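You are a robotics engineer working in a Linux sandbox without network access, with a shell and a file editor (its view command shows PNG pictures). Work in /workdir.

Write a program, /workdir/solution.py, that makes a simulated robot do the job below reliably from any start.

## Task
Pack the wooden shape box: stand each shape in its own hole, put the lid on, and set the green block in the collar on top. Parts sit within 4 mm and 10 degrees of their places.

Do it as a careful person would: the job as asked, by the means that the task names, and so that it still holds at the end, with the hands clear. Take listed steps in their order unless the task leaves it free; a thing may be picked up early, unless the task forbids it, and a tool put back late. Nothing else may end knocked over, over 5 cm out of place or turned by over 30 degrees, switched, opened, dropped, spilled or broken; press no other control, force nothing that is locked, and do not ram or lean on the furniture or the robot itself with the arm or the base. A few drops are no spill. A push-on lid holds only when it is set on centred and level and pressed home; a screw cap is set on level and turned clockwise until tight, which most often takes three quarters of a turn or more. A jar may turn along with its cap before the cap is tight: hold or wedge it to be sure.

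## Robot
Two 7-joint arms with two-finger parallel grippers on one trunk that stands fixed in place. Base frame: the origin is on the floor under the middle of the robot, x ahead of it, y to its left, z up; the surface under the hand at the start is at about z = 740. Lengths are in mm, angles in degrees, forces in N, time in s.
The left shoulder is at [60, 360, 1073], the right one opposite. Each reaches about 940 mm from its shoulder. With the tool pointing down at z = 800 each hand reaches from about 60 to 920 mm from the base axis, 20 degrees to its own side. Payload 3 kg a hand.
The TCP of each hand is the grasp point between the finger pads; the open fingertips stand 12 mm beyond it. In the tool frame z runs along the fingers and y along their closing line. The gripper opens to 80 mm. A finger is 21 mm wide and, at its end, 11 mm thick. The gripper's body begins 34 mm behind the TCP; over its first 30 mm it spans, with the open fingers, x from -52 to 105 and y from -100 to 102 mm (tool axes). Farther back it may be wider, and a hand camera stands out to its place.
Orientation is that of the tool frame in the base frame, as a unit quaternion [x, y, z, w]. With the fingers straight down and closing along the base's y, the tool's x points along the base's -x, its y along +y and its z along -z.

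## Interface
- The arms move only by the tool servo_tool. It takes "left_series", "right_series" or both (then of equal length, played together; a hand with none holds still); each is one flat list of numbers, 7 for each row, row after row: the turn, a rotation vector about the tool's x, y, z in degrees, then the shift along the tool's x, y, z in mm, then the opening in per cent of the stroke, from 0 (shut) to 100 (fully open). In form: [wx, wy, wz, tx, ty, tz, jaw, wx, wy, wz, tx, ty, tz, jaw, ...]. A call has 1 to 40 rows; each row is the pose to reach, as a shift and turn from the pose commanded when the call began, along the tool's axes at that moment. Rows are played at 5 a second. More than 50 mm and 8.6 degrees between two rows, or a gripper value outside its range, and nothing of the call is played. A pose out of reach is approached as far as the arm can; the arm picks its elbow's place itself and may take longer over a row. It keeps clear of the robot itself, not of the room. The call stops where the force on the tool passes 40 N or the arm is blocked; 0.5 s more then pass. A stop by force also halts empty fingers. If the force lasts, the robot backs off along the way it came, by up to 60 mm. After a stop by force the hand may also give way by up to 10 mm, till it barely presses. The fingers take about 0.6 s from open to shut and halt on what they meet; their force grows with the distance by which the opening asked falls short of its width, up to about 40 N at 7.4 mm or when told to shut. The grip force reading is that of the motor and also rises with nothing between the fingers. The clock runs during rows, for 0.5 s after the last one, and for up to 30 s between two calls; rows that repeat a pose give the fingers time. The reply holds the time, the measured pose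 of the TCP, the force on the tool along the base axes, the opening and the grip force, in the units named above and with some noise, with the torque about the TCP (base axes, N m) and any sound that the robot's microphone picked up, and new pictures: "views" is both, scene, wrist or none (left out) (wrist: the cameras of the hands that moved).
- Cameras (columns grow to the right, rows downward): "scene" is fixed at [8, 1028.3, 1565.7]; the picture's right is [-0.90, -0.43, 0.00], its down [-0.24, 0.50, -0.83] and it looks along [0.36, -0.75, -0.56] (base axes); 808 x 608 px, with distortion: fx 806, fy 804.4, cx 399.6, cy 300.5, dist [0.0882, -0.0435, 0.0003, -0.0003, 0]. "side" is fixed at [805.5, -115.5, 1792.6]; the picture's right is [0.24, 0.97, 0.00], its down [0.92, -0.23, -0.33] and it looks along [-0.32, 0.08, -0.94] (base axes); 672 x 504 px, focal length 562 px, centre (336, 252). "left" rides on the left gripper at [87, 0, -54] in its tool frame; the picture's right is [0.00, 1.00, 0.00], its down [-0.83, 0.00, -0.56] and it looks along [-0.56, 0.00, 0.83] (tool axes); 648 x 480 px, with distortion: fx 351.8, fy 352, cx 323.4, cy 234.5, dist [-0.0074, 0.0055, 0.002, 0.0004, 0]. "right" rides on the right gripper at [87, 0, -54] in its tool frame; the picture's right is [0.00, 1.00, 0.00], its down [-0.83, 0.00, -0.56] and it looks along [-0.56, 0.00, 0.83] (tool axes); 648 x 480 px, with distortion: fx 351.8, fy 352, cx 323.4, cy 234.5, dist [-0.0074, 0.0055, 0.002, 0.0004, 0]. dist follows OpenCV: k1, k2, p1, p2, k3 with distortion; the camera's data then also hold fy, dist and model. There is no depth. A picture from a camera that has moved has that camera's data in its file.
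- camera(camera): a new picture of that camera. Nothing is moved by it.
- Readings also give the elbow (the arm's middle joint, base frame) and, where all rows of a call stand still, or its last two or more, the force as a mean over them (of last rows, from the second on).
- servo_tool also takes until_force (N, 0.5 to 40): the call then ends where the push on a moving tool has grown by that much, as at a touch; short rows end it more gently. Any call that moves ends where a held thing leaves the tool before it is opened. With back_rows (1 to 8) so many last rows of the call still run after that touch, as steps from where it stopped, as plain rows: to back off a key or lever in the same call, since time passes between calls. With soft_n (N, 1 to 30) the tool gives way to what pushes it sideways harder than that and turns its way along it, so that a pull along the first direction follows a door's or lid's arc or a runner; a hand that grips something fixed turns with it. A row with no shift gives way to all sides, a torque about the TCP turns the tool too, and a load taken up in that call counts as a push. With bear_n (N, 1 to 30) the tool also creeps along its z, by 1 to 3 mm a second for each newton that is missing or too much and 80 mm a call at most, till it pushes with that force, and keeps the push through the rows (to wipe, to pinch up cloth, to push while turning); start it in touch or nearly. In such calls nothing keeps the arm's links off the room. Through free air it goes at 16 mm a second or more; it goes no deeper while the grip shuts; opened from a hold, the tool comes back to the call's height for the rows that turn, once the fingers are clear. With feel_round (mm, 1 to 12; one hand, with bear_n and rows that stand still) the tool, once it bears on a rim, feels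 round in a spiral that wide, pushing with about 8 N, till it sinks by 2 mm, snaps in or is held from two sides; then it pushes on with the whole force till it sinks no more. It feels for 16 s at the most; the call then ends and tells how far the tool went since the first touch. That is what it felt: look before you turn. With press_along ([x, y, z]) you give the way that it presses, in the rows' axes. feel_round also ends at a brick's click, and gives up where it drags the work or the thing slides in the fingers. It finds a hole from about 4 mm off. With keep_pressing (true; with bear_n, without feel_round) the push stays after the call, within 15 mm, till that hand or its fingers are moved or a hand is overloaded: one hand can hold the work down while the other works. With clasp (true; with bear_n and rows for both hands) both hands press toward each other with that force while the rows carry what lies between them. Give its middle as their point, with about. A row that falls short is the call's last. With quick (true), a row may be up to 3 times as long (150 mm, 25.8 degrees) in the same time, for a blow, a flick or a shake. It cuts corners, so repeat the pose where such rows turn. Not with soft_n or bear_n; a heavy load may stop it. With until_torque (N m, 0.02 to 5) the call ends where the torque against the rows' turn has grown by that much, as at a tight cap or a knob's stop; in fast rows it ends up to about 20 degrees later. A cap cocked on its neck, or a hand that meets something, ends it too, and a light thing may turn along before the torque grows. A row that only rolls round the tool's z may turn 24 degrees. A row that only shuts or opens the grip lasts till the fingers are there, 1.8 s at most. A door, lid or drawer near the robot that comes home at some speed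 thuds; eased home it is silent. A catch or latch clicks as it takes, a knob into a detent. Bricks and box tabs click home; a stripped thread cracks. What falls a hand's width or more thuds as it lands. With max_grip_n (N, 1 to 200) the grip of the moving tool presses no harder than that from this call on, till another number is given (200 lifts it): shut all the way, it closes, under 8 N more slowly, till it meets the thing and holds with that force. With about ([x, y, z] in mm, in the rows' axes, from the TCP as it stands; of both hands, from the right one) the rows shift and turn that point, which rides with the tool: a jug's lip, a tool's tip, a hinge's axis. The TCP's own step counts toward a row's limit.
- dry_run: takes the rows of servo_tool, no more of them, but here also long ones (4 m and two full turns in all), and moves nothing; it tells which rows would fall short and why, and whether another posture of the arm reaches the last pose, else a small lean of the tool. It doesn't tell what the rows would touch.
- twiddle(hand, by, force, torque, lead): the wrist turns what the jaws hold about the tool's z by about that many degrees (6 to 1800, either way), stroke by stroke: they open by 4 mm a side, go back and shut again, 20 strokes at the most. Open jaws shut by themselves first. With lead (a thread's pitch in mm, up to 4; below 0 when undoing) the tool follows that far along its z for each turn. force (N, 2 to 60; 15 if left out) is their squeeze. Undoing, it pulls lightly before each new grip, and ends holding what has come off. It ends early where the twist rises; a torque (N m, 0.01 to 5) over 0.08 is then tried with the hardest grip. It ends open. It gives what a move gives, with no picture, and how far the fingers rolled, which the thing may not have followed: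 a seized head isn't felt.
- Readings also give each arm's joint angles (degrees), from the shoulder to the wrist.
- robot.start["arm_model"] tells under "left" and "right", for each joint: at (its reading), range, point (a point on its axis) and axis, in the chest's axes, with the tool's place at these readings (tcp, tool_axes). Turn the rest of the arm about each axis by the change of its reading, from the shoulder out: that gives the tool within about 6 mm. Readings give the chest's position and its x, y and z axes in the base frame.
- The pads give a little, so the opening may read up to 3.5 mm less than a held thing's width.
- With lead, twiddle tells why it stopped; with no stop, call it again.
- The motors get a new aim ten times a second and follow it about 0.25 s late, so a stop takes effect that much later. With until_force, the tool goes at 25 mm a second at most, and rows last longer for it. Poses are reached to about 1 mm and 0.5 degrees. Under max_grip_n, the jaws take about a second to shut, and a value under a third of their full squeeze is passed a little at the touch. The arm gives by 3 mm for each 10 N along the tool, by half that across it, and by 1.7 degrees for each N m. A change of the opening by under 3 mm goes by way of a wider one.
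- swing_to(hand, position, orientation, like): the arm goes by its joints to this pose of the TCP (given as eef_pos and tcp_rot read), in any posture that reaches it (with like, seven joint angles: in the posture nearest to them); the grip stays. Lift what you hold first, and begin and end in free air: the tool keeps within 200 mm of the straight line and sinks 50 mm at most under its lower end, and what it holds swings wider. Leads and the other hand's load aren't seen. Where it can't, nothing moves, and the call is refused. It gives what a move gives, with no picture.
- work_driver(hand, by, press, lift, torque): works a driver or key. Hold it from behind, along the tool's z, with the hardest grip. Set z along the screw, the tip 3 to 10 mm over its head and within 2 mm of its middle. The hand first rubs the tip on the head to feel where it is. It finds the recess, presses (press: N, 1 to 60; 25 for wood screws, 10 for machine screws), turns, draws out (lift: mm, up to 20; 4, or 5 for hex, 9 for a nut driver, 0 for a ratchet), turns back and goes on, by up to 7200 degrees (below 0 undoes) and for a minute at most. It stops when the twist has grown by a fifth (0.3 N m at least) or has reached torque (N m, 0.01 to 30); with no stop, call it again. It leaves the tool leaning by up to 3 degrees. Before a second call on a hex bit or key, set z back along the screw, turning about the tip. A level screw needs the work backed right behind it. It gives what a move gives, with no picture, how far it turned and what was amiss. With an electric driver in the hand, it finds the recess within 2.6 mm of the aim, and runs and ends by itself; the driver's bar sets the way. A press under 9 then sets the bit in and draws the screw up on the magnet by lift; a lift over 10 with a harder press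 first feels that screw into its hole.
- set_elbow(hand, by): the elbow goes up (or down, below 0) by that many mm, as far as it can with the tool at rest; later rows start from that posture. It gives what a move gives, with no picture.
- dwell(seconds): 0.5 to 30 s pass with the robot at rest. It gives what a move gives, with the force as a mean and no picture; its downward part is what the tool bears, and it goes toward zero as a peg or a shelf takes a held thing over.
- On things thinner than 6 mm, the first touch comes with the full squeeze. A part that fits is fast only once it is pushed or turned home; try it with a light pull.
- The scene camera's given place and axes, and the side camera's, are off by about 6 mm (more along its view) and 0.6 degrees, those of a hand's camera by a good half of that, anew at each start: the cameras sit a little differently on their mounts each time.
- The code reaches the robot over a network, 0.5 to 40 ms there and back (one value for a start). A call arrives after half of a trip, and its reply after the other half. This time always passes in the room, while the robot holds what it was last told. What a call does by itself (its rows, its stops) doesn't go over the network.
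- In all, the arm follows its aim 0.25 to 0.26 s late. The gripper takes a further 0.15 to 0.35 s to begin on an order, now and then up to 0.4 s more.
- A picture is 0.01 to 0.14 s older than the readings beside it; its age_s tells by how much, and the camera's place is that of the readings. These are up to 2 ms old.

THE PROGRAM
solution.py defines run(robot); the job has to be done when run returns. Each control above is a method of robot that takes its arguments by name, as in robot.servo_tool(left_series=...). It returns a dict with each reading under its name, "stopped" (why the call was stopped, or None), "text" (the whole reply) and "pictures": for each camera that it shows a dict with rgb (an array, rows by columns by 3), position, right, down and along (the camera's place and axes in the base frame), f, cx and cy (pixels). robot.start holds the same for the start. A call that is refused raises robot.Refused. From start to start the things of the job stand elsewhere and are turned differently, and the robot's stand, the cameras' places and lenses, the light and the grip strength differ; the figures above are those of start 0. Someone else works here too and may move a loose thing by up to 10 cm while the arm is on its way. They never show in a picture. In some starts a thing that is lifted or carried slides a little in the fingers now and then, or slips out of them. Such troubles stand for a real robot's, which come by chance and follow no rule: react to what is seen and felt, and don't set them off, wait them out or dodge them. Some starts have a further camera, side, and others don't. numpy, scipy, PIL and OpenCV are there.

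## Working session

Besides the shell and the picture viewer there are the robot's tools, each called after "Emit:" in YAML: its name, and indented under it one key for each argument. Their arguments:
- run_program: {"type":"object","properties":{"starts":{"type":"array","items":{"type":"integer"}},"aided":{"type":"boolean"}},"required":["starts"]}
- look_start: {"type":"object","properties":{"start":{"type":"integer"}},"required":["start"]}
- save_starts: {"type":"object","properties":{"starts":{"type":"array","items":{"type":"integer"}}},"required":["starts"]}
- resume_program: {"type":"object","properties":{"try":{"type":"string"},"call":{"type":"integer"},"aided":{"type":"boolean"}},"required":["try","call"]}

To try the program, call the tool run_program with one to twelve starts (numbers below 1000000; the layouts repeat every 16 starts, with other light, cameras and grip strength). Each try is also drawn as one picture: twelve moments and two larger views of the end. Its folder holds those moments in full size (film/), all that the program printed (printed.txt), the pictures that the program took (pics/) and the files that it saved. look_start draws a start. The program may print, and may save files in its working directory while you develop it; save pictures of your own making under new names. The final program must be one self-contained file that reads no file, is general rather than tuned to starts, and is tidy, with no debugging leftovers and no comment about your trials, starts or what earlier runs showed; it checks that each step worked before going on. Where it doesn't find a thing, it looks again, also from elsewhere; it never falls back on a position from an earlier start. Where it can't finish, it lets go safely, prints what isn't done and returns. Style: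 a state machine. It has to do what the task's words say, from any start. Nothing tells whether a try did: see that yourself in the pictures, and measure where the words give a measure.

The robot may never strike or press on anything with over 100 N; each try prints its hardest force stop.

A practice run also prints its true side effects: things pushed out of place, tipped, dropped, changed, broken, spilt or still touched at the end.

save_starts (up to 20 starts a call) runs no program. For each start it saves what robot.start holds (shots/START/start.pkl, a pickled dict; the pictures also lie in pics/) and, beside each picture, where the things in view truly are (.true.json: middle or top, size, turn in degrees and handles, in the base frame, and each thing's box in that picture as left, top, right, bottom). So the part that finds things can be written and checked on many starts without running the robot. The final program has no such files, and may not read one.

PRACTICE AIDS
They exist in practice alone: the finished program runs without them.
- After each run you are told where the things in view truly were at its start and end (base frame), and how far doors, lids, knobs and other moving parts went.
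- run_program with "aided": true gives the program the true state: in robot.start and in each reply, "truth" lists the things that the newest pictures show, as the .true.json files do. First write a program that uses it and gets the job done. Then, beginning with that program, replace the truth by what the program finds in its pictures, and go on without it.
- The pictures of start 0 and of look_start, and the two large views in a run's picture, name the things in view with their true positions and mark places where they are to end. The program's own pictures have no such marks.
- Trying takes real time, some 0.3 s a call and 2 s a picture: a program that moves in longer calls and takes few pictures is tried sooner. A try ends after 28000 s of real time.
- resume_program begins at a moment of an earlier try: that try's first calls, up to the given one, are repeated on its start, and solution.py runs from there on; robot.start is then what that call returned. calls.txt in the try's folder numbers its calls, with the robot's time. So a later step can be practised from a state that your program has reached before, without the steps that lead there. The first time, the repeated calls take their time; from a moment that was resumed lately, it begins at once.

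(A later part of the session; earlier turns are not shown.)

```bash
cd /workdir && ls && wc -l src/*.py && cat build.py && cat src/g_job.py
```

```text
build.py
cal.pkl
calL.npy
calR.npy
collect.py
core.py
ex_common.py
glib.py
layouts.pkl
logs.py
mont.py
offl.py
pic.py
pics
replay.py
runs
shots
showlog.py
sm.sh
solution.py
src
src_v011
start0
t1.py
t10.py
t11.py
t12.py
t13.py
t14.py
t15.py
t16.py
t17.py
t18.py
t19.py
t2.py
t20.py
t21.py
t22.py
t23.py
t24.py
t25.py
t3.py
t4.py
t5.py
t6.py
t7.py
t8.py
t9.py
tr.sh
v
   169 src/a_geometry.py
   168 src/b_things.py
   347 src/c_seeing.py
   224 src/d_finding.py
   148 src/e_moving.py
   239 src/f_planning.py
   635 src/g_job.py
    99 src/z_dev.py
  2029 total
import glob,sys
core=''.join(open(f).read() for f in sorted(glob.glob('src/[a-y]_*.py'))).rstrip()+'\n'
open('core.py','w').write(core)
if len(sys.argv)>1:
    open('solution.py','w').write(core+(open('src/z_dev.py').read() if sys.argv[1]=='dev' else ''))
# ---------------------------------------------------------------------------- the job

# Where the cameras go to survey the table: hand, the camera's place, pitch.
SURVEY = [("right", (400, -220, 1110), 24), ("right", (580, -200, 1110), 12), ("right", (600, 0, 1110), 12),
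          ("left", (430, 440, 1130), 18), ("left", (580, 230, 1110), 12), ("left", (400, 150, 1110), 24)]
WIDER_SURVEY = [("left", (260, 300, 1130), 26), ("left", (600, 480, 1150), 14), ("left", (500, 0, 1130), 18),
                ("right", (620, 0, 1130), 16), ("right", (260, -100, 1130), 26), ("right", (540, -420, 1150), 14)]
# Ways to look at a spot: twist, pitch, distance.
CALIBRATION = [(-65, 8, 230), (0, 24, 230), (0, -8, 260), (65, 8, 230)]
CLOSE_UP = [(-50, 4, 240), (50, 4, 240), (0, 26, 240)]
FROM_AFAR = [(-60, 10, 360), (60, 10, 360), (0, 24, 360)]
MOST_TRIES = 20         # for each thing
MOST_SETBACKS = 3       # with a thing in the hand, before it is put aside
SURE = 0.5              # quality from which a match is believed


class Job:
    """The state machine. Each state is a method that returns the next one.

    survey -> calibrate -> map -> choose -> look -> grasp -> carry -> insert -> release -> choose ...
    A thing that is not where it was thought to be leads to search, a move that fails to recover.
    Before the lid goes on comes inspect, and at the end confirm and finish.
    """

    def __init__(self, robot):
        self.arms = {side: Arm(robot, side) for side in ("left", "right")}
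        self.shapes, self.box, self.lid, self.block, self.leaflet, self.ball = make_things()
        self.blocks = self.shapes + [self.block]
        self.parts = self.shapes + [self.lid, self.block]
        things = self.parts + [self.box, self.leaflet, self.ball]
        self.planner = Planner(list(self.arms.values()), things, self.is_bare)
        self.around = self.planner.around
        self.arm = None             # the arm at work
        self.overview = []          # views of the whole table
        self.mapped = {}            # the parts' poses in those views
        self.packed = set()
        self.postponed = set()      # parts that a search has not turned up
        self.tries = dict.fromkeys(self.parts, 0)
        self.last_seen = {}
        self.inspected = False
        self.thing = self.plan = None
        self.hold = None            # the pose of self.thing in the tool's frame, while it is held
        self.view_above = None      # taken over the goal, before going down
        self.setbacks = 0           # since the thing was picked up

    def run(self):
        state, mishaps = self.survey, 0
        while state:
            try:
                state = state()
            except Trouble as trouble:
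                print("Trouble:", str(trouble).splitlines()[0])
                mishaps += 1
                state = self.recover if mishaps < 25 else None if state == self.finish else self.finish

    # ---- helpers

    @property
    def floor(self):
        return self.planner.floor

    def holder(self, part):
        return self.lid if part is self.block else self.box

    def seat(self, part):
        return self.holder(part).pose @ part.seat

    def place(self, thing, pose):
        """Note where a thing is, or with None that it is lost."""
        thing.pose = None if pose is None else right_way_up(thing, pose)
        if pose is not None:
            self.last_seen[thing] = pose[:3, 3]

    def place_holder(self, holder, pose):
        """Note where the box or lid is, and with it all that is packed."""
        if holder in self.packed:
            nearest = min(holder.twins(pose), key=lambda twin: difference(twin, holder.pose)[1])
            self.place(self.box, nearest @ inverse(holder.pose) @ self.box.pose)
        self.place(holder, pose)
        for part in self.packed & set(self.blocks):
            self.place(part, self.seat(part))

    def travel(self, goal, picture=False):
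        carried = None if self.hold is None else self.thing
        corners = self.planner.route(self.arm, goal, carried, self.hold)
        return self.arm.follow(self.arm.path(corners, 46 if carried is None else 34), picture, check=True)

    def arms_in_turn(self):
        return sorted(self.arms.values(), key=lambda arm: arm is not self.arm)

    def use(self, arm):
        """Make this the arm at work, with any other one out of its way."""
        for other in self.arms_in_turn():
            if other is not arm and difference(other.pose, other.rest)[0] > 30:
                self.arm = other
                self.travel(other.rest)
        self.arm = arm

    def arm_for(self, spot):
        """The arm at work if it can look at a spot well, else the nearer one."""
        return min(self.arms.values(),
                   key=lambda arm: max(np.linalg.norm((spot - arm.shoulder)[:2]), 720) - 30 * (arm is self.arm))

    def views_from(self, poses):
        """Pictures from those of the poses that can be reached."""
        views = []
        for pose in poses:
            try:
                views.append(self.travel(pose, picture=True))
            except Trouble as trouble:
                if self.hold is not None:
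                    raise
                print("A view is left out:", str(trouble).splitlines()[0])
        return views

    def look_at(self, spot, directions, arm=None):
        self.use(arm or self.arm_for(spot))
        if self.hold is None:
            self.arm.opening = STROKE
        return self.views_from(self.arm.viewpoint(spot, *direction) for direction in directions)

    def look_around(self, stations):
        views = []
        for side, group in itertools.groupby(stations, key=lambda station: station[0]):
            self.use(self.arms[side])
            self.arm.opening = STROKE
            offset = self.arm.eye.given[:3, 3]
            taken = self.views_from(self.arm.within(frame(tool_axes(0, pitch), camera - tool_axes(0, pitch) @ offset),
                                                    270, 700) for _, camera, pitch in group)
            if taken:
                self.arm.eye.balance(taken)
            views += taken
        return views

    def is_bare(self, spot, radius):
        """Whether the overview shows nothing round a spot but table and known parts."""
        points = at_height(disc(spot, radius, radius / 5), self.floor)
        bare = np.zeros(len(points), bool)
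        for view in self.overview[:len(SURVEY)]:
            pixels = view.project(points)
            parts = [part.hides(points, view.camera[:3, 3], 8, pose) for part, pose in self.mapped.items()]
            bare |= view.read(view.clear, pixels) & np.any([view.read(view.likeness("table"), pixels) > 0.5, *parts], axis=0)
        return bare.mean() > 0.96

    def find_box(self, views):
        spots = grid(np.arange(280, 900, 8), np.arange(-400, 620, 8))
        match = find_board(self.box, views, self.box.upright(5), spots, self.floor)
        if match.support > 0.4:
            self.place(self.box, match.pose)

    def find_lid(self, views):
        spots = grid(np.arange(200, 950, 8), np.arange(-500, 800, 8))
        spots = spots[np.linalg.norm(spots - self.box.pose[:2, 3], axis=1) > 190]
        match = find_board(self.lid, views, self.lid.upright(4), spots, self.floor, [self.box])
        if match.support > SURE and tilt(match.pose) < 3 and abs(match.pose[2, 3] - self.floor) < 12:
            self.place(self.lid, self.lid.resting(turn("z", heading(match.pose[:, 0])), match.pose[:, 3], self.floor))

    def find_leaflet(self, views):
        spots = grid(np.arange(self.box.pose[0, 3] + 100, 1000, 8), np.arange(-400, 650, 8))
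        attitudes = [turn("z", yaw) @ LEAFLET_STANDING for yaw in sorted(range(-24, 25, 2), key=abs)]
        match = find_board(self.leaflet, views, attitudes, spots, self.floor, self.around(self.leaflet), 0.25)
        if match.support > 0.3:
            self.leaflet.pose = match.pose

    def find_ball(self, views):
        best = 0.3
        for view in views:
            for pixel in view.blobs(self.ball.colour, 1):
                middle = view.on_level(pixel, self.floor + 42)
                cover = view.read(view.likeness(self.ball.colour), view.project(middle + at_height(polygon(12, 22), 0)))
                if cover.mean() > best:
                    best, self.ball.pose = cover.mean(), frame(place=(*middle[:2], self.floor))

    def find_standing(self, block, views, detail=None, near=None, sure=SURE):
        """Look for a block standing on the table; tell whether it was found."""
        others = self.around(*self.blocks)
        spots = [spot for spot in block_spots(block, views, self.floor, others)
                 if near is None or near(spot)]
        score, pose = find_block(block, detail or views, spots, block.upright(7.5), self.floor, others)
        if score > sure:
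            self.place(block, pose)
        return score > sure

    def follow_holder(self, holder, views):
        """Find the box or the lid on it again, where it was or where it may have been moved; tell whether it was."""
        holder.contents = [block for block in self.blocks if block in self.packed and self.holder(block) is holder]
        others, pose = self.around(self.box, *self.packed), holder.pose
        match = track(holder, views, pose, 4, others, HOLDER)
        if match.support < 0.55 or match.points < 25:
            attitudes = [turn("z", angle) @ pose[:3, :3] for angle in sorted(range(-44, 45, 4), key=abs)]
            level = self.floor + (holder is self.lid) * BOX_LEDGE
            match = find_board(holder, views, attitudes, disc(pose[:, 3], 130, 8), level, others, 0.4)
            if match.support < 0.65 or match.points < 40:
                return False
        self.place_holder(holder, match.pose)
        return True

    def is_seated(self, part, views):
        """Whether the views show a part in its seat; if so, note it there.

        The lid hides the box. It can only lie level at its seat's height if it is on, so the box is where it is.
        """
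        seat = self.seat(part)
        radius, slant, sure = (12, 1.8, 0.55) if part is self.lid else (2, 8, 0.42)
        others = self.around(part, self.box, *self.shapes) if part is self.lid else self.around(part)
        match = track(part, views, seat, radius, others, (radius, radius, 2, 1.5, 1.5, 4))
        off = inverse(seat) @ match.pose
        if (quality(part, views, match, others, 0.3, 0.65) < sure or np.linalg.norm(off[:2, 3]) > 2 * radius
                or not -6 < off[2, 3] < 3.5 or tilt(off) > slant):
            return False
        self.packed.add(part)
        self.place(part, seat)
        if part is self.lid:
            self.place_holder(part, match.pose)
        return True

    def lose(self, part):
        self.packed.discard(part)
        self.place(part, None)
        self.inspected = self.inspected and part is self.block

    def measure_hold(self, view, untouched=True):
        """See how the thing sits in the fingers; tell whether it is still there."""
        if self.arm.width > 10:
            score, hold = find_hold(self.thing, view, self.hold, untouched)
            if score > 0.4:
                self.hold = hold
            self.thing.pose = view.tool @ self.hold
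        return self.arm.width > 10

    def stage(self):
        """The parts whose turn it is."""
        for parts in (self.shapes, [self.lid], [self.block]):
            if not self.packed.issuperset(parts):
                return [part for part in parts if part not in self.packed]
        return []

    # ---- states

    def survey(self):
        """Look over the table and find the box."""
        for stations in (SURVEY, WIDER_SURVEY):
            self.overview += self.look_around(stations)
            self.find_box(self.overview)
            if self.box.pose is not None:
                self.find_leaflet(self.overview)
                return self.calibrate
        print("The box is nowhere to be seen.")
        return self.finish

    def calibrate(self):
        """Find out, on the box, how each camera really sits on its hand."""
        heights = []
        for arm in self.arms_in_turn():
            for enough in (0.8, 0.7, 0.5):
                views = self.look_at(apply(self.box.pose, BOX_TOP * UP), CALIBRATION, arm)
                match = calibrate(arm.eye, views, self.box) if views else None
                if match and match.support > enough:
                    self.place(self.box, match.pose)
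                    heights.append(match.pose[2, 3])
                    self.overview += views
                    break
                arm.eye.mount = arm.eye.given
                self.find_box(views[-2:])
        self.planner.floor = np.mean(heights or TABLE)
        for view in self.overview:
            view.prepare()
        return self.map

    def map(self):
        """Find everything else."""
        wide = self.overview[:len(SURVEY)]
        self.find_lid(wide)
        self.find_leaflet(wide)
        self.find_ball(wide)
        for block in self.blocks:
            self.find_standing(block, wide, self.overview, sure=0.45)
        self.mapped = {part: part.pose for part in self.parts if part.pose is not None}
        return self.choose

    def choose(self):
        """Decide which thing to move next, and how."""
        due = self.stage()
        if not due:
            return self.confirm
        for part in self.parts:
            if part.pose is None and part not in self.postponed and self.tries[part] < MOST_TRIES:
                self.thing = part
                return self.search
        due = [part for part in due if self.tries[part] < MOST_TRIES]
        known = [part for part in due if part.pose is not None]
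        if known == [self.lid] and not self.inspected and not self.lid_on_box():
            return self.inspect
        self.plan = self.easiest_move(known) or self.clearing_move(known)
        if self.plan:
            self.thing = self.plan.thing
            return self.look
        return self.doubt if due else self.finish

    def doubt(self):
        """Nothing can be moved: forget where one of the parts that are due was seen, and search for it anew."""
< truncated lines 367-395 >
...is not part and other not in self.packed and other.pose is not None
                    and self.tries[other] < MOST_TRIES / 2 and self.planner.is_in_the_way(other, part, self.seat(part))):
                return self.next_move(other)
        return None

    def look(self):
        """Look at the thing from above its grasp, and plan again with what is seen."""
        thing, grasp = self.thing, self.plan.grasp
        self.tries[thing] += 1
        for _ in range(4):
            self.use(grasp.arm)
            self.arm.opening = max(grasp.opening, 48)
            view = self.travel(raised(grasp.tool, LOOK_HEIGHT + 15 * (thing is self.lid)), picture=True)
            if not self.follow_thing(view):
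                self.planner.failures.append((grasp.arm, grasp.tool))
                self.lose(thing)
                return self.search
            self.follow_neighbours(view)
            self.plan = self.next_move(thing)
            if self.plan is None:
                return self.choose
            grasp, before = self.plan.grasp, grasp
            if grasp.arm is before.arm and np.all(np.less(difference(grasp.tool, before.tool), (15, 12))):
                return self.grasp
        return self.grasp if grasp.arm is self.arm else self.choose

    def follow_thing(self, view):
        """Find the thing at hand in a close view, where it was or near there."""
        thing, others = self.thing, self.around(self.thing)
        if thing is self.lid and self.lid_on_box():
            others = []
        match = track(thing, [view], thing.pose, 9, others)
        if isinstance(thing, Block) and quality(thing, [view], match, others) < 0.75:
            poses = turned_by(thing.pose, range(0, 360 // thing.symmetry if tilt(thing.pose) < 5 else 360, 8))
            _, start = scan(thing, [view], poses, disc(np.zeros(2), 24, 3), 3, most=40)[0]
            match = max(match, track(thing, [view], start, 3, others),
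                        key=lambda found: quality(thing, [view], found, others))
        if quality(thing, [view], match, others) > SURE:
            self.place(thing, match.pose)
            return True
        before = thing.pose[:3, 3]
        return isinstance(thing, Block) and self.find_standing(
            thing, [view], near=lambda spot: np.linalg.norm(spot - before) < 130, sure=0.65)

    def follow_neighbours(self, view):
        """Correct the loose blocks round the thing at hand, and notice any that were put there."""
        middle = self.thing.pose[:3, 3]
        for block in self.blocks:
            if block is self.thing or block in self.packed or block.pose is None:
                continue
            others, before = self.around(block), block.pose[:3, 3]
            if np.linalg.norm(before - middle) < 240:
                match = track(block, [view], block.pose, 6, others)
                if quality(block, [view], match, others) > SURE:
                    self.place(block, match.pose)
                else:
                    self.find_standing(block, [view], sure=0.72, near=lambda spot: (
                        np.linalg.norm(spot - middle) < 120 and np.linalg.norm(spot - before) < 125))

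    def grasp(self):
        """Go down round the thing, shut the fingers and lift it."""
        arm, thing, grasp = self.arm, self.thing, self.plan.grasp
        hold = inverse(grasp.tool) @ thing.pose
        arm.opening = grasp.opening
        view = arm.go(raised(grasp.tool, 30), picture=True)
        others = [] if thing is self.lid else self.around(thing)
        match = track(thing, [view], thing.pose, 5, others)
        if quality(thing, [view], match, others) > 0.4 and difference(match.pose, thing.pose)[1] < 8:
            self.place(thing, match.pose)
        elif match.in_sight > 0.45:
            self.planner.failures.append((arm, grasp.tool))
            return self.look if self.tries[thing] < MOST_TRIES else self.choose
        tool = thing.pose @ inverse(hold)
        arm.feel([raised(tool, arm.pose[2, 3] - tool[2, 3]), tool], 6)
        if arm.pose[2, 3] - tool[2, 3] > 4:
            self.planner.failures.append((arm, tool))
            arm.go(raised(arm.pose, 60))
            return self.choose
        if abs((inverse(tool) @ arm.pose)[1, 3]) > 2:
            arm.feel([raised(tool, arm.pose[2, 3] - tool[2, 3])], 6)
        arm.grip(0)
        if not thing.thinnest - 4 < arm.width < grasp.width + 3:
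            self.planner.failures.append((arm, tool))
            arm.grip(grasp.opening)
            arm.go(raised(arm.pose, 60))
            return self.choose
        self.hold = inverse(arm.pose) @ thing.pose
        self.hold[1, 3] = hold[1, 3]
        self.setbacks = 0
        view = arm.follow(arm.path([raised(arm.pose, 15), raised(arm.pose, LOOK_HEIGHT)], 22), picture=True)
        return self.carry if self.measure_hold(view) else self.recover

    def carry(self):
        """Take the thing over its goal."""
        arm, thing, plan = self.arm, self.thing, self.plan
        if plan.packs:
            goals = thing.twins(self.seat(thing))
        else:
            goals = [thing.resting(plan.goal[:3, :3] @ turn("z", spin), plan.goal[:, 3], self.floor)
                     for spin in (0, 12, -12, 24, -24)]
        _, goal = self.planner.placing(arm, thing, self.hold, arm.width, goals if self.setbacks < MOST_SETBACKS else [])
        if goal is None:
            return self.put_aside
        plan.goal = goal
        view = self.travel(raised(goal, 58 if plan.packs else 30) @ inverse(self.hold), picture=True)
        if not self.measure_hold(view):
            return self.recover
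        if not plan.packs:
            return self.set_down
        if thing is not self.lid and not self.follow_holder(self.holder(thing), [view]):
            return self.seek_box
        self.view_above = view
        return self.insert if difference(self.seat(thing), goal)[0] < 8 else self.carry

    def seek_box(self):
        """The box is not under the thing in the hand: look for it from higher up."""
        holder = self.holder(self.thing)
        self.setbacks += 1
        views = self.look_at(apply(holder.pose, BOX_TOP * UP), FROM_AFAR, self.arm)
        for view in views:
            view.cover(apply(self.hold, self.thing.corners))
        self.follow_holder(holder, views)
        return self.carry

    def put_aside(self):
        """Choose a place on the table for a thing that cannot go where it was meant to."""
        thing = self.thing
        self.planner.failures.append((self.arm, self.plan.grasp.tool))
        self.inspected = self.inspected and thing is self.block
        axis = thing.pose[:3, 2]
        level = swing(axis, axis * (1, 1, 0) + 1e-6) @ thing.pose[:3, :3]
        for attitude in (np.eye(3), turn("x", 180), level):
            goals = [goal for spot in self.planner.free_spots(thing) for goal in self.planner.on_table(thing, attitude, spot)]
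            _, goal = self.planner.placing(self.arm, thing, self.hold, self.arm.width, goals)
            if goal is not None:
                self.plan.goal, self.plan.packs, self.setbacks = goal, False, 0
                return self.carry
        return self.finish

    def insert(self):
        """Lower the thing into its seat, feeling for the opening if it lands on the rim."""
        arm, thing = self.arm, self.thing
        depth = COLLAR_TOP - LID_TOP if thing is self.block else BOX_TOP - BOX_LEDGE

        def goal():
            return min(thing.twins(self.seat(thing)), key=lambda pose: difference(pose, self.plan.goal)[1])

        def left():
            return (arm.pose @ self.hold - goal())[2, 3]

        for attempt in range(3):
            view = arm.go(raised(goal(), depth + 8) @ inverse(self.hold), picture=True, pace=14)
            if not self.measure_hold(view, untouched=attempt == 0):
                return self.recover
            if thing is not self.lid:
                self.follow_holder(self.holder(thing), [view, self.view_above])
            tool = goal() @ inverse(self.hold)
            if difference(goal(), self.plan.goal)[0] > 14:
                break
            arm.feel([raised(tool, max(left(), depth + 4)), raised(tool, -4)], 5)
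            if left() > 2.5 and arm.width > 10:
                arm.feel([raised(arm.pose, -left() - 4)], 9)
            if left() > depth - 3 and arm.width > 10:
                arm.play([arm.pose] * 3, bear_n=8, feel_round=4)
                if depth - 3 > left() > 2.5:
                    arm.feel([raised(arm.pose, -left() - 4)], 6)
            if arm.width < 10:
                return self.recover
            if left() < 3.5:
                return self.release
            arm.go(raised(arm.pose, max(depth + 5 - left(), 4)), pace=10)
        self.planner.failures.append((arm, tool))
        self.setbacks += MOST_SETBACKS if thing is self.lid else 1
        return self.carry

    def set_down(self):
        """Lower the thing until it stands on the table."""
        tool = self.plan.goal @ inverse(self.hold)
        self.arm.feel([raised(tool, self.arm.pose[2, 3] - tool[2, 3]), raised(tool, -8)], 4)
        return self.release

    def release(self):
        """Let go, lift the hand and see how the thing stands."""
        arm, thing = self.arm, self.thing
        self.place(thing, self.plan.goal if tilt(self.plan.goal) < 5 else settled(thing, self.plan.goal, self.floor))
        self.hold = None
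        arm.grip(arm.width + RELEASE + 1)
        arm.go(raised(arm.pose, 24), pace=12)
        arm.opening = STROKE
        view = arm.go(raised(arm.pose, 56 + 40 * (thing is self.lid)), picture=True, pace=35)
        if self.plan.packs:
            if thing is not self.lid:
                self.follow_holder(self.holder(thing), [view])
            done = self.is_seated(thing, [view])
        else:
            done = self.follow_thing(view)
        if not done:
            self.lose(thing)
        return self.choose

    def recover(self):
        """After a move that failed or a thing that slipped out: back off, and go on from what is so."""
        arm, thing = self.arm, self.thing
        if self.hold is not None and arm.width < 10:
            print(f"The {thing.name} slipped out of the fingers.")
            self.place(thing, arm.pose @ self.hold)
            self.lose(thing)
            self.hold = None
        elif self.plan is not None:
            aim = self.plan.grasp.tool if self.hold is None else self.plan.goal @ inverse(self.hold)
            self.planner.failures.append((arm, aim))
        arm.play(arm.path([arm.within(raised(arm.pose, 50 if arm.pose[2, 3] < self.floor + 200 else 0), 280, 700)], 20))
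        if self.hold is not None:
            self.setbacks += 1
            return self.carry
        return self.choose if self.last_seen.keys() - {self.box} else self.survey

    def search(self):
        """Look for a lost thing until it is found or there is nowhere else to look."""
        thing = self.thing
        self.tries[thing] += 1
        self.postponed.add(thing)
        if any(self.locate(thing, views) for views in self.search_views(thing)):
            self.postponed.discard(thing)
        return self.choose

    def search_views(self, thing):
        """Sets of views, taken as they are asked for: of where a thing was last, then of the whole table."""
        if thing in self.last_seen:
            spot = np.append(self.last_seen[thing][:2], self.floor + 30)
            if thing is not self.lid:
                yield self.look_at(spot, CLOSE_UP)
            yield from self.with_close_ups(thing, self.look_at(spot, FROM_AFAR))
        for stations in (SURVEY, WIDER_SURVEY):
            yield from self.with_close_ups(thing, self.look_around(stations))

    def with_close_ups(self, thing, views):
        """These views, then close ones of the places where they show the colour of a block."""
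        yield views
        if views and thing is not self.lid:
            others = self.around(*self.blocks)
            spots = block_spots(thing, views, self.floor, others) + crossings(thing, views, self.floor, others)
            for spot in prominent(thing, views, spots, 60)[:2]:
                yield self.look_at(spot, CLOSE_UP)

    def locate(self, thing, views):
        """Find a lost thing in these views, however it lies; tell whether it was found."""
        if not views:
            return False
        if self.lid not in self.packed:
            self.follow_holder(self.box, views)
        elif thing is self.block:
            self.follow_holder(self.lid, views)
        if thing in self.stage() and self.is_seated(thing, views):
            return True
        if thing is self.lid:
            self.find_lid(views)
            if thing.pose is None and thing in self.last_seen:
                match = find_slanting(thing, views, self.last_seen[thing], self.floor)
                if quality(thing, views, match) > SURE and match.in_sight > 0.5:
                    self.place(thing, match.pose)
            return thing.pose is not None
        if self.find_standing(thing, views, sure=0.68):
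            return True
        score, pose = find_tumbled(thing, views, self.floor, self.around())
        if score > SURE:
            self.place(thing, pose)
        return score > SURE or self.find_standing(thing, views)

    def inspect(self):
        """Before the lid goes on, see that every shape stands in its hole."""
        plan = self.planner.direct(self.lid, self.seat(self.lid))
        views = self.look_at(apply(self.box.pose, BOX_TOP * UP), [(-30, 14, 240), (30, 26, 240)], plan and plan.grasp.arm)
        if not self.follow_holder(self.box, views):
            self.follow_holder(self.box, self.look_at(self.box.pose[:3, 3], FROM_AFAR, self.arm))
        self.inspected = True
        for shape in self.shapes:
            if not self.is_seated(shape, views):
                self.lose(shape)
        return self.choose

    def confirm(self):
        """See that the lid and the green block are still in their places."""
        views = self.look_at(apply(self.lid.pose, COLLAR_TOP * UP), [(0, 16, 240)])
        self.follow_holder(self.lid, views)
        for part in (self.lid, self.block):
            if not self.is_seated(part, views):
                self.lose(part)
                return self.choose
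        return self.finish

    def finish(self):
        """Let go of anything still held, move the hands clear and say what is not done."""
        if self.hold is not None:
            self.hold = None
            self.arm.feel([raised(self.arm.pose, -140)], 4)
            self.arm.grip(self.arm.width + RELEASE)
            self.arm.go(raised(self.arm.pose, 90))
        self.use(None)


def run(robot):
    job = Job(robot)
    job.run()
    missing = [part.name for part in job.parts if part not in job.packed]
    print("Not done: " + ", ".join(missing) + " not in place." if missing else "The box is packed.")
```

```bash
cd /workdir && sed -n 305,345p src/g_job.py; cat src/a_geometry.py src/b_things.py
```

```text
        self.planner.failures.clear()
        self.lose(self.thing)
        return self.search

    def lid_on_box(self):
        return self.lid.pose is not None and (self.lid.pose[2, 3] > self.floor + 6 or tilt(self.lid.pose) > 4)

    def next_move(self, part):
        """A plan for a part. One whose turn has not come, or a lid askew on the box, goes to the table."""
        if part is self.lid and self.lid_on_box():
            return self.planner.relay(part, self.seat(part))
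        if part not in self.stage():
            return self.planner.shift(part)
        return self.planner.plan(part, self.seat(part))

    def easiest_move(self, parts):
        for part in parts:
            plan = part in self.blocks and self.planner.direct(part, self.seat(part))
            if plan and plan.cost < 14:
                return plan
        return min(filter(None, map(self.next_move, parts)), key=lambda plan: plan.cost, default=None)

    def clearing_move(self, parts):
        """A plan that takes the green block or the lid out of the way of one of these parts."""
        for other, part in itertools.product((self.block, self.lid), parts):
            if (other is not part and other not in self.packed and other.pose is not None
                    and self.tries[other] < MOST_TRIES / 2 and self.planner.is_in_the_way(other, part, self.seat(part))):
                return self.next_move(other)
        return None

    def look(self):
        """Look at the thing from above its grasp, and plan again with what is seen."""
        thing, grasp = self.thing, self.plan.grasp
        self.tries[thing] += 1
        for _ in range(4):
            self.use(grasp.arm)
            self.arm.opening = max(grasp.opening, 48)
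            view = self.travel(raised(grasp.tool, LOOK_HEIGHT + 15 * (thing is self.lid)), picture=True)
            if not self.follow_thing(view):
                self.planner.failures.append((grasp.arm, grasp.tool))
                self.lose(thing)
"""Pack the shape box: every shape into its hole, the lid on, the green block into the collar.

Things are found in the pictures of the hand cameras by matching their outlines. Each hand camera
is first calibrated on the box. A state machine (class Job) then moves one thing at a time and
checks every step by sight and by touch. Lengths are in mm, angles in degrees, forces in N.
"""
import itertools
from dataclasses import dataclass
from functools import lru_cache

import cv2
import numpy as np
from scipy.ndimage import gaussian_filter1d
from scipy.spatial.transform import Rotation

TABLE = 740.0
UP = np.array([0.0, 0.0, 1.0])


# ---------------------------------------------------------------------------- geometry

def turn(axis, degrees):
    """Rotation matrix about a named axis."""
    c, s = np.cos(np.radians(degrees)), np.sin(np.radians(degrees))
    return np.array({"x": [[1, 0, 0], [0, c, -s], [0, s, c]],
                     "y": [[c, 0, s], [0, 1, 0], [-s, 0, c]],
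                     "z": [[c, -s, 0], [s, c, 0], [0, 0, 1]]}[axis])


def swing(vector, target):
    """The smallest rotation that turns a vector toward a target."""
    return Rotation.align_vectors([target], [vector])[0].as_matrix()


def frame(axes=None, place=(0.0, 0.0, 0.0)):
    """A pose as a 4 x 4 matrix."""
    pose = np.eye(4)
    pose[:3, 3] = place
    if axes is not None:
        pose[:3, :3] = axes
    return pose


def inverse(pose):
    return frame(pose[:3, :3].T, -pose[:3, :3].T @ pose[:3, 3])


def apply(pose, points):
    return points @ pose[:3, :3].T + pose[:3, 3]


def raised(pose, height):
    return frame(place=(0, 0, height)) @ pose


def nudged(pose, step):
    """The pose shifted by step[:3] and turned about its own origin by step[3:]."""
    return frame(Rotation.from_rotvec(step[3:], degrees=True).as_matrix() @ pose[:3, :3],
                 pose[:3, 3] + step[:3])


def rotation_vector(axes):
    return Rotation.from_matrix(axes).as_rotvec(degrees=True)


def difference(a, b):
    """Distance and angle between two poses."""
    return (np.linalg.norm(a[:3, 3] - b[:3, 3]),
            np.linalg.norm(rotation_vector(a[:3, :3] @ b[:3, :3].T)))


def tilt(pose):
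    return np.degrees(np.arccos(np.clip(pose[2, 2], -1, 1)))


def heading(vector):
    return np.degrees(np.arctan2(vector[1], vector[0]))


def wrapped(angle, middle=0.0):
    return (angle - middle + 180) % 360 - 180 + middle


def unit(vectors):
    return vectors / np.maximum(np.linalg.norm(vectors, axis=-1, keepdims=True), 1e-9)


def grid(xs, ys):
    return np.array(list(itertools.product(xs, ys)), float)


def disc(centre, radius, step):
    line = np.arange(-(radius // step), radius // step + 1) * step
    spots = grid(line, line)
    return spots[np.linalg.norm(spots, axis=1) <= radius] + centre[:2]


def at_height(outline, height):
    return np.column_stack([outline, np.full(len(outline), float(height))])


def polygon(corners, radius, first=0.0):
    angles = np.radians(first + 360 * np.arange(corners) / corners)
    return radius * np.column_stack([np.cos(angles), np.sin(angles)])


def rectangle(width, depth, shear=0.0):
    return np.array([[width - shear, -depth], [width + shear, depth],
                     [-width + shear, depth], [-width - shear, -depth]]) / 2


def star(outer, inner):
    return np.stack([polygon(5, outer, 90), polygon(5, inner, 126)], axis=1).reshape(-1, 2)


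def clover(offset, radius):
    """Four round lobes on the axes."""
    span = 45 + np.degrees(np.arcsin(offset / radius / np.sqrt(2)))
    angles = np.radians(np.linspace(-span, span, 13)[:-1])
    lobe = np.column_stack([offset + radius * np.cos(angles), radius * np.sin(angles)])
    return np.vstack([lobe @ turn("z", 90 * k)[:2, :2].T for k in range(4)])


def along_outline(corners, spacing):
    """Points along a closed line of 3D corners, clear of the corners, with their directions."""
    points, directions = [], []
    for a, b in zip(corners, np.roll(corners, -1, axis=0)):
        count = max(1, round(np.linalg.norm(b - a) / spacing))
        points += [a + (b - a) * t for t in (np.arange(count) + 0.75) / (count + 0.5)]
        directions += [unit(b - a)] * count
    return np.array(points), np.array(directions)


class Prism:
    """A counter-clockwise outline drawn out along z, with a table of distances from it."""

    def __init__(self, outline, low, high):
        self.outline, self.low, self.high = np.asarray(outline, float), low, high
        self.span = np.abs(self.outline).max() + 40
        self.cell = self.span / 300
        inside = np.zeros((601, 601), np.uint8)
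        corners = np.round((self.outline + self.span) / self.cell * 16).astype(np.int32)
        cv2.fillPoly(inside, [corners], 1, shift=4)
        self.field = self.cell * (
            cv2.distanceTransform(1 - inside, cv2.DIST_L2, cv2.DIST_MASK_PRECISE)
            - cv2.distanceTransform(inside, cv2.DIST_L2, cv2.DIST_MASK_PRECISE) + inside)

    def flat_distance(self, points):
        near = np.clip(points[..., :2], -self.span, self.span)
        index = np.round((near + self.span) / self.cell).astype(int)
        return self.field[index[..., 1], index[..., 0]] + np.abs(points[..., :2] - near).max(axis=-1)

    def distance(self, points):
        """Distance from the surface, below zero inside."""
        flat = self.flat_distance(points)
        over = np.maximum(self.low - points[:, 2], points[:, 2] - self.high)
        return np.hypot(np.maximum(flat, 0), np.maximum(over, 0)) + np.minimum(np.maximum(flat, over), 0)

    def hides(self, points, eye, margin):
        """Whether the prism, grown by the margin, stands between the points and the eye."""
        rays = eye - points
        rise = np.where(np.abs(rays[:, 2]) < 1e-6, 1e-6, rays[:, 2])
        ends = (np.array([[self.low - margin], [self.high + margin]]) - points[:, 2]) / rise
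        first, last = np.clip(np.sort(ends, axis=0), 0, 1)
        steps = first[:, None] + (last - first)[:, None] * np.linspace(0, 1, 24)
        samples = points[:, None, :2] + steps[..., None] * rays[:, None, :2]
        return (last > first) & (self.flat_distance(samples).min(axis=1) < margin)


# ---------------------------------------------------------------------------- the things

class Thing:
    """A rigid thing made of prisms. Its pose is None while it is not known."""
    bevel = 0.0
    flip = None

    def __init__(self, name, prisms, colour, symmetry=1, grips=(), seat=None, berth=0.0):
        self.name, self.prisms, self.colour = name, prisms, colour
        self.symmetry = symmetry    # turns about z that leave it the same
        self.grips = grips          # directions along which the fingers hold it well
        self.seat = seat            # its pose when packed, in the frame of what holds it
        self.berth = berth          # extra room to be kept from it
        self.pose = None
        self.corners = np.vstack([at_height(p.outline, z) for p in prisms for z in (p.low, p.high)])
        self.radius = np.linalg.norm(self.corners, axis=1).max()
        self.thinnest = np.ptp(prisms[-1].outline @ polygon(72, 1).T, axis=0).min()
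        self.hull = np.vstack([self.corners] + [along_outline(at_height(p.outline, p.low), 12)[0] for p in prisms])

    def twins(self, pose):
        """All poses that look the same as this one."""
        return [pose @ frame(turn("z", 360 * k / self.symmetry)) for k in range(self.symmetry)]

    def resting(self, axes, spot, floor):
        """The pose with these axes that rests on a floor at a spot."""
        return frame(axes, (spot[0], spot[1], floor + self.bevel - (self.corners @ axes[2]).min()))

    def upright(self, step):
        return [turn("z", yaw) for yaw in np.arange(0, 360 / self.symmetry, step)]

    def distance(self, points):
        own = apply(inverse(self.pose), points)
        return np.min([prism.distance(own) for prism in self.prisms], axis=0)

    def hides(self, points, eye, margin, pose=None):
        back = inverse(self.pose if pose is None else pose)
        return np.any([prism.hides(apply(back, points), apply(back, eye), margin)
                       for prism in self.prisms], axis=0)


class Board(Thing):
    """A large thing that is known by its light faces, whose edges run counter-clockwise round them."""

    def __init__(self, name, prisms, colour, faces, probes=None, **more):
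        super().__init__(name, prisms, colour, **more)
        self.probes = probes        # points that surely have its colour
        self.contents = []          # blocks that stand in their seats in it
        lines = [along_outline(corners, spacing) for corners, spacing in faces]
        self.points, self.directions = map(np.vstack, zip(*lines))

    def contour(self, eye):
        free = np.ones(len(self.points), bool)
        for block in self.contents:
            free &= ~block.hides(self.points, eye, 2.5, block.seat)
        return self.points[free], self.directions[free]


class Block(Thing):
    """A small coloured prism that is known by its silhouette."""

    def __init__(self, name, outline, colour, symmetry, grips, seat):
        # The silhouette is smaller than the block by its bevel, and by the sheen on round black sides.
        self.bevel, sheen = (0.0, 0.3) if colour == "black" else (0.6, 0.0)
        half = BLOCK_HEIGHT / 2 - self.bevel
        super().__init__(name, [Prism(outline, -half, half)], colour, symmetry, grips, seat)
        edges = []
        sides = np.cross(at_height(unit(np.roll(outline, -1, axis=0) - outline), 0), UP)
        for end in (1, -1):
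            points, directions = along_outline(at_height(outline, end * half), 3.0)
            edges += [(p, d, np.cross(d, UP), end * UP) for p, d in zip(points, directions)]
        for corner, before, after in zip(outline, np.roll(sides, 1, axis=0), sides):
            if np.cross(before, after)[2] > 0:
                edges += [((*corner, z) - sheen * unit(before + after), UP, before, after)
                          for z in np.linspace(-17, 17, 12)]
        self.points, self.directions, self.face_a, self.face_b = map(np.array, zip(*edges))
        self.flip = self.find_flip()

    def find_flip(self):
        """The half turn that leaves the block the same upside down; None if it has a right way up."""
        for axis in "xy":
            if np.abs(self.prisms[0].flat_distance(self.corners @ turn(axis, 180))).max() < 1:
                return frame(turn(axis, 180))
        return None

    def contour(self, eye):
        """Points of the silhouette seen from the eye, with their directions counter-clockwise."""
        rays = self.points - eye
        rim = ((self.face_a * rays).sum(axis=1) < 0) != ((self.face_b * rays).sum(axis=1) < 0)
        points, directions, rays = self.points[rim], self.directions[rim], unit(rays[rim])
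        outward = unit(np.cross(rays, directions))
        sense = np.sign((outward * (self.face_a + self.face_b)[rim]).sum(axis=1))[:, None]
        free = ~self.prisms[0].hides(points + 1.2 * sense * outward + 60 * rays, eye, 0.0)
        return points[free], (sense * directions)[free]


BLOCK_HEIGHT = 40.0
BOX_LEDGE, BOX_TOP, HOLE_PITCH = 30.0, 48.0, 64.0
LID_TOP, COLLAR_TOP = 50.0, 65.0
LEAFLET_STANDING = turn("x", 90)
COLLAR_FACES = [(at_height(polygon(8, 26.0, 22.5), COLLAR_TOP), 3.0),
                (at_height(polygon(8, 19.3, 22.5)[::-1], COLLAR_TOP), 3.0)]
COLLAR = Board("collar", [Prism(polygon(8, 26.0, 22.5), 0, COLLAR_TOP)], "wood", COLLAR_FACES, symmetry=8)

# name: outline, outline of its hole, colour, symmetry, grips, and the hole's column, row and turn
SHAPES = {
    "star": (star(20.8, 11.2), star(23.9, 12.75), "white", 5, (18, 54, 90, 126, 162), (-1, 1, 0)),
    "parallelogram": (rectangle(31.2, 22.35, 9.7), rectangle(34.5, 25.3, 11), "pink", 2, (90, -23.5), (0, 1, 0)),
    "clover": (clover(11.5, 9.62), clover(11.5, 10.7), "black", 4, (45, 135), (1, 1, 0)),
    "rectangle": (rectangle(23.3, 37.1), rectangle(26.3, 40.3), "yellow", 2, (0, 90), (-1, 0, 0)),
    "diamond": (polygon(4, 1) * (19.55, 23.95), polygon(4, 1) * (21.5, 26.3), "purple", 2, (39.2, -39.2), (1, 0, 0)),
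    "square": (rectangle(27.6, 27.6), rectangle(30.7, 30.7), "red", 4, (0, 90), (-1, -1, 20)),
    "oval": (polygon(40, 1) * (22.35, 15.3), polygon(40, 1) * (23.55, 16.6), "orange", 2, (90,), (0, -1, 0)),
    "hexagon": (polygon(6, 18.75), polygon(6, 20.5), "blue", 6, (30, 90, 150), (1, -1, 0)),
}


def make_things():
    """The shapes, the box, the lid, the green block and what stands in the way."""
    shapes, holes = [], []
    for name, (outline, hole, colour, symmetry, grips, (column, row, angle)) in SHAPES.items():
        seat = frame(turn("z", angle), (column * HOLE_PITCH, row * HOLE_PITCH, BOX_LEDGE + BLOCK_HEIGHT / 2))
        shapes.append(Block(name, outline, colour, symmetry, grips, seat))
        holes.append((apply(seat, at_height(hole[::-1], BOX_TOP - seat[2, 3])), 4.0))
    box = Board("box", [Prism(rectangle(206, 206), 0, BOX_LEDGE), Prism(rectangle(190, 190), 0, BOX_TOP)],
                "wood", holes + [(at_height(rectangle(190, 190), BOX_TOP), 6.0)], at_height(polygon(4, 22), BOX_TOP))
    lid = Board("lid", [Prism(rectangle(206, 206), 0, LID_TOP), *COLLAR.prisms], "wood",
                [(at_height(rectangle(205, 205), LID_TOP), 6.0), *COLLAR_FACES], at_height(polygon(8, 70), LID_TOP),
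                symmetry=4, grips=(0, 90, 45, 135), seat=frame(place=(0, 0, BOX_LEDGE)))
    block = Block("green block", polygon(8, 17.65, 22.5), "green", 8, (0, 45, 90, 135),
                  frame(place=(0, 0, LID_TOP + BLOCK_HEIGHT / 2)))
    page = np.array([[0, 0, -210], [0, 0, 210], [142, 265, 210], [142, 265, -210]], float)
    leaflet = Board("leaflet", [Prism([[0, 0], [200, 0], [142, 265]], -210, 210)], "white",
                    [(page, 8.0)], np.linspace((3, 6, -200), (3, 6, 200), 17), berth=9.0)
    ball = Thing("ball in its dish", [Prism(polygon(24, 48), 0, 28), Prism(polygon(24, 36), 0, 71)], "lime",
                 berth=6.0)
    return shapes, box, lid, block, leaflet, ball


# The gripper in its tool frame: convex pieces, each given by sections (z, x from, x to, y from, y to).
FINGER = [[(12, -9, 9, 0, 11), (6, -10.5, 10.5, 0, 15), (-8, -10.5, 10.5, 0, 19)],
          [(-8, -10.5, 10.5, 4, 19), (-22, -10.5, 10.5, 10, 26), (-36, -10.5, 10.5, 10, 26)]]
HAND = [[(-34, -14, 14, -102, 102), (-70, -21, 21, -102, 102), (-116, -31, 31, -102, 102)],
        [(-40, -53, -14, -16, 16), (-88, -53, -14, -16, 16)],
        [(-46, 91, 93, -17, 17), (-59, 74, 102, -17, 17), (-73, 55, 111, -17, 17), (-100, 20, 80, -17, 17)],
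        [(-105, -46, 46, -46, 46), (-260, -55, 55, -55, 55)]]


def skin(piece, spacing):
    """Points on the surface of a convex piece."""
    sections = np.array(piece, float)[::-1]
    points = []
    for z in np.union1d(sections[:, 0], np.arange(sections[0, 0], sections[-1, 0], spacing)):
        x0, x1, y0, y1 = (np.interp(z, sections[:, 0], sections[:, k]) for k in range(1, 5))
        xs, ys = (np.linspace(a, b, int((b - a) / spacing) + 2) for a, b in ((x0, x1), (y0, y1)))
        rim = grid(xs, ys) if z == sections[-1, 0] else np.vstack([grid(xs, (y0, y1)), grid((x0, x1), ys)])
        points.append(at_height(rim, z))
    return np.vstack(points)


FINGER_SKINS = [skin(piece, 6.0) for piece in FINGER]
HAND_SKIN = np.vstack([skin(piece, 18.0) for piece in HAND])


def fingers(opening):
    """Point clouds of the pieces of both fingers."""
    return [(points + (0, opening / 2, 0)) * (1, side, 1) for points in FINGER_SKINS for side in (1, -1)]
```

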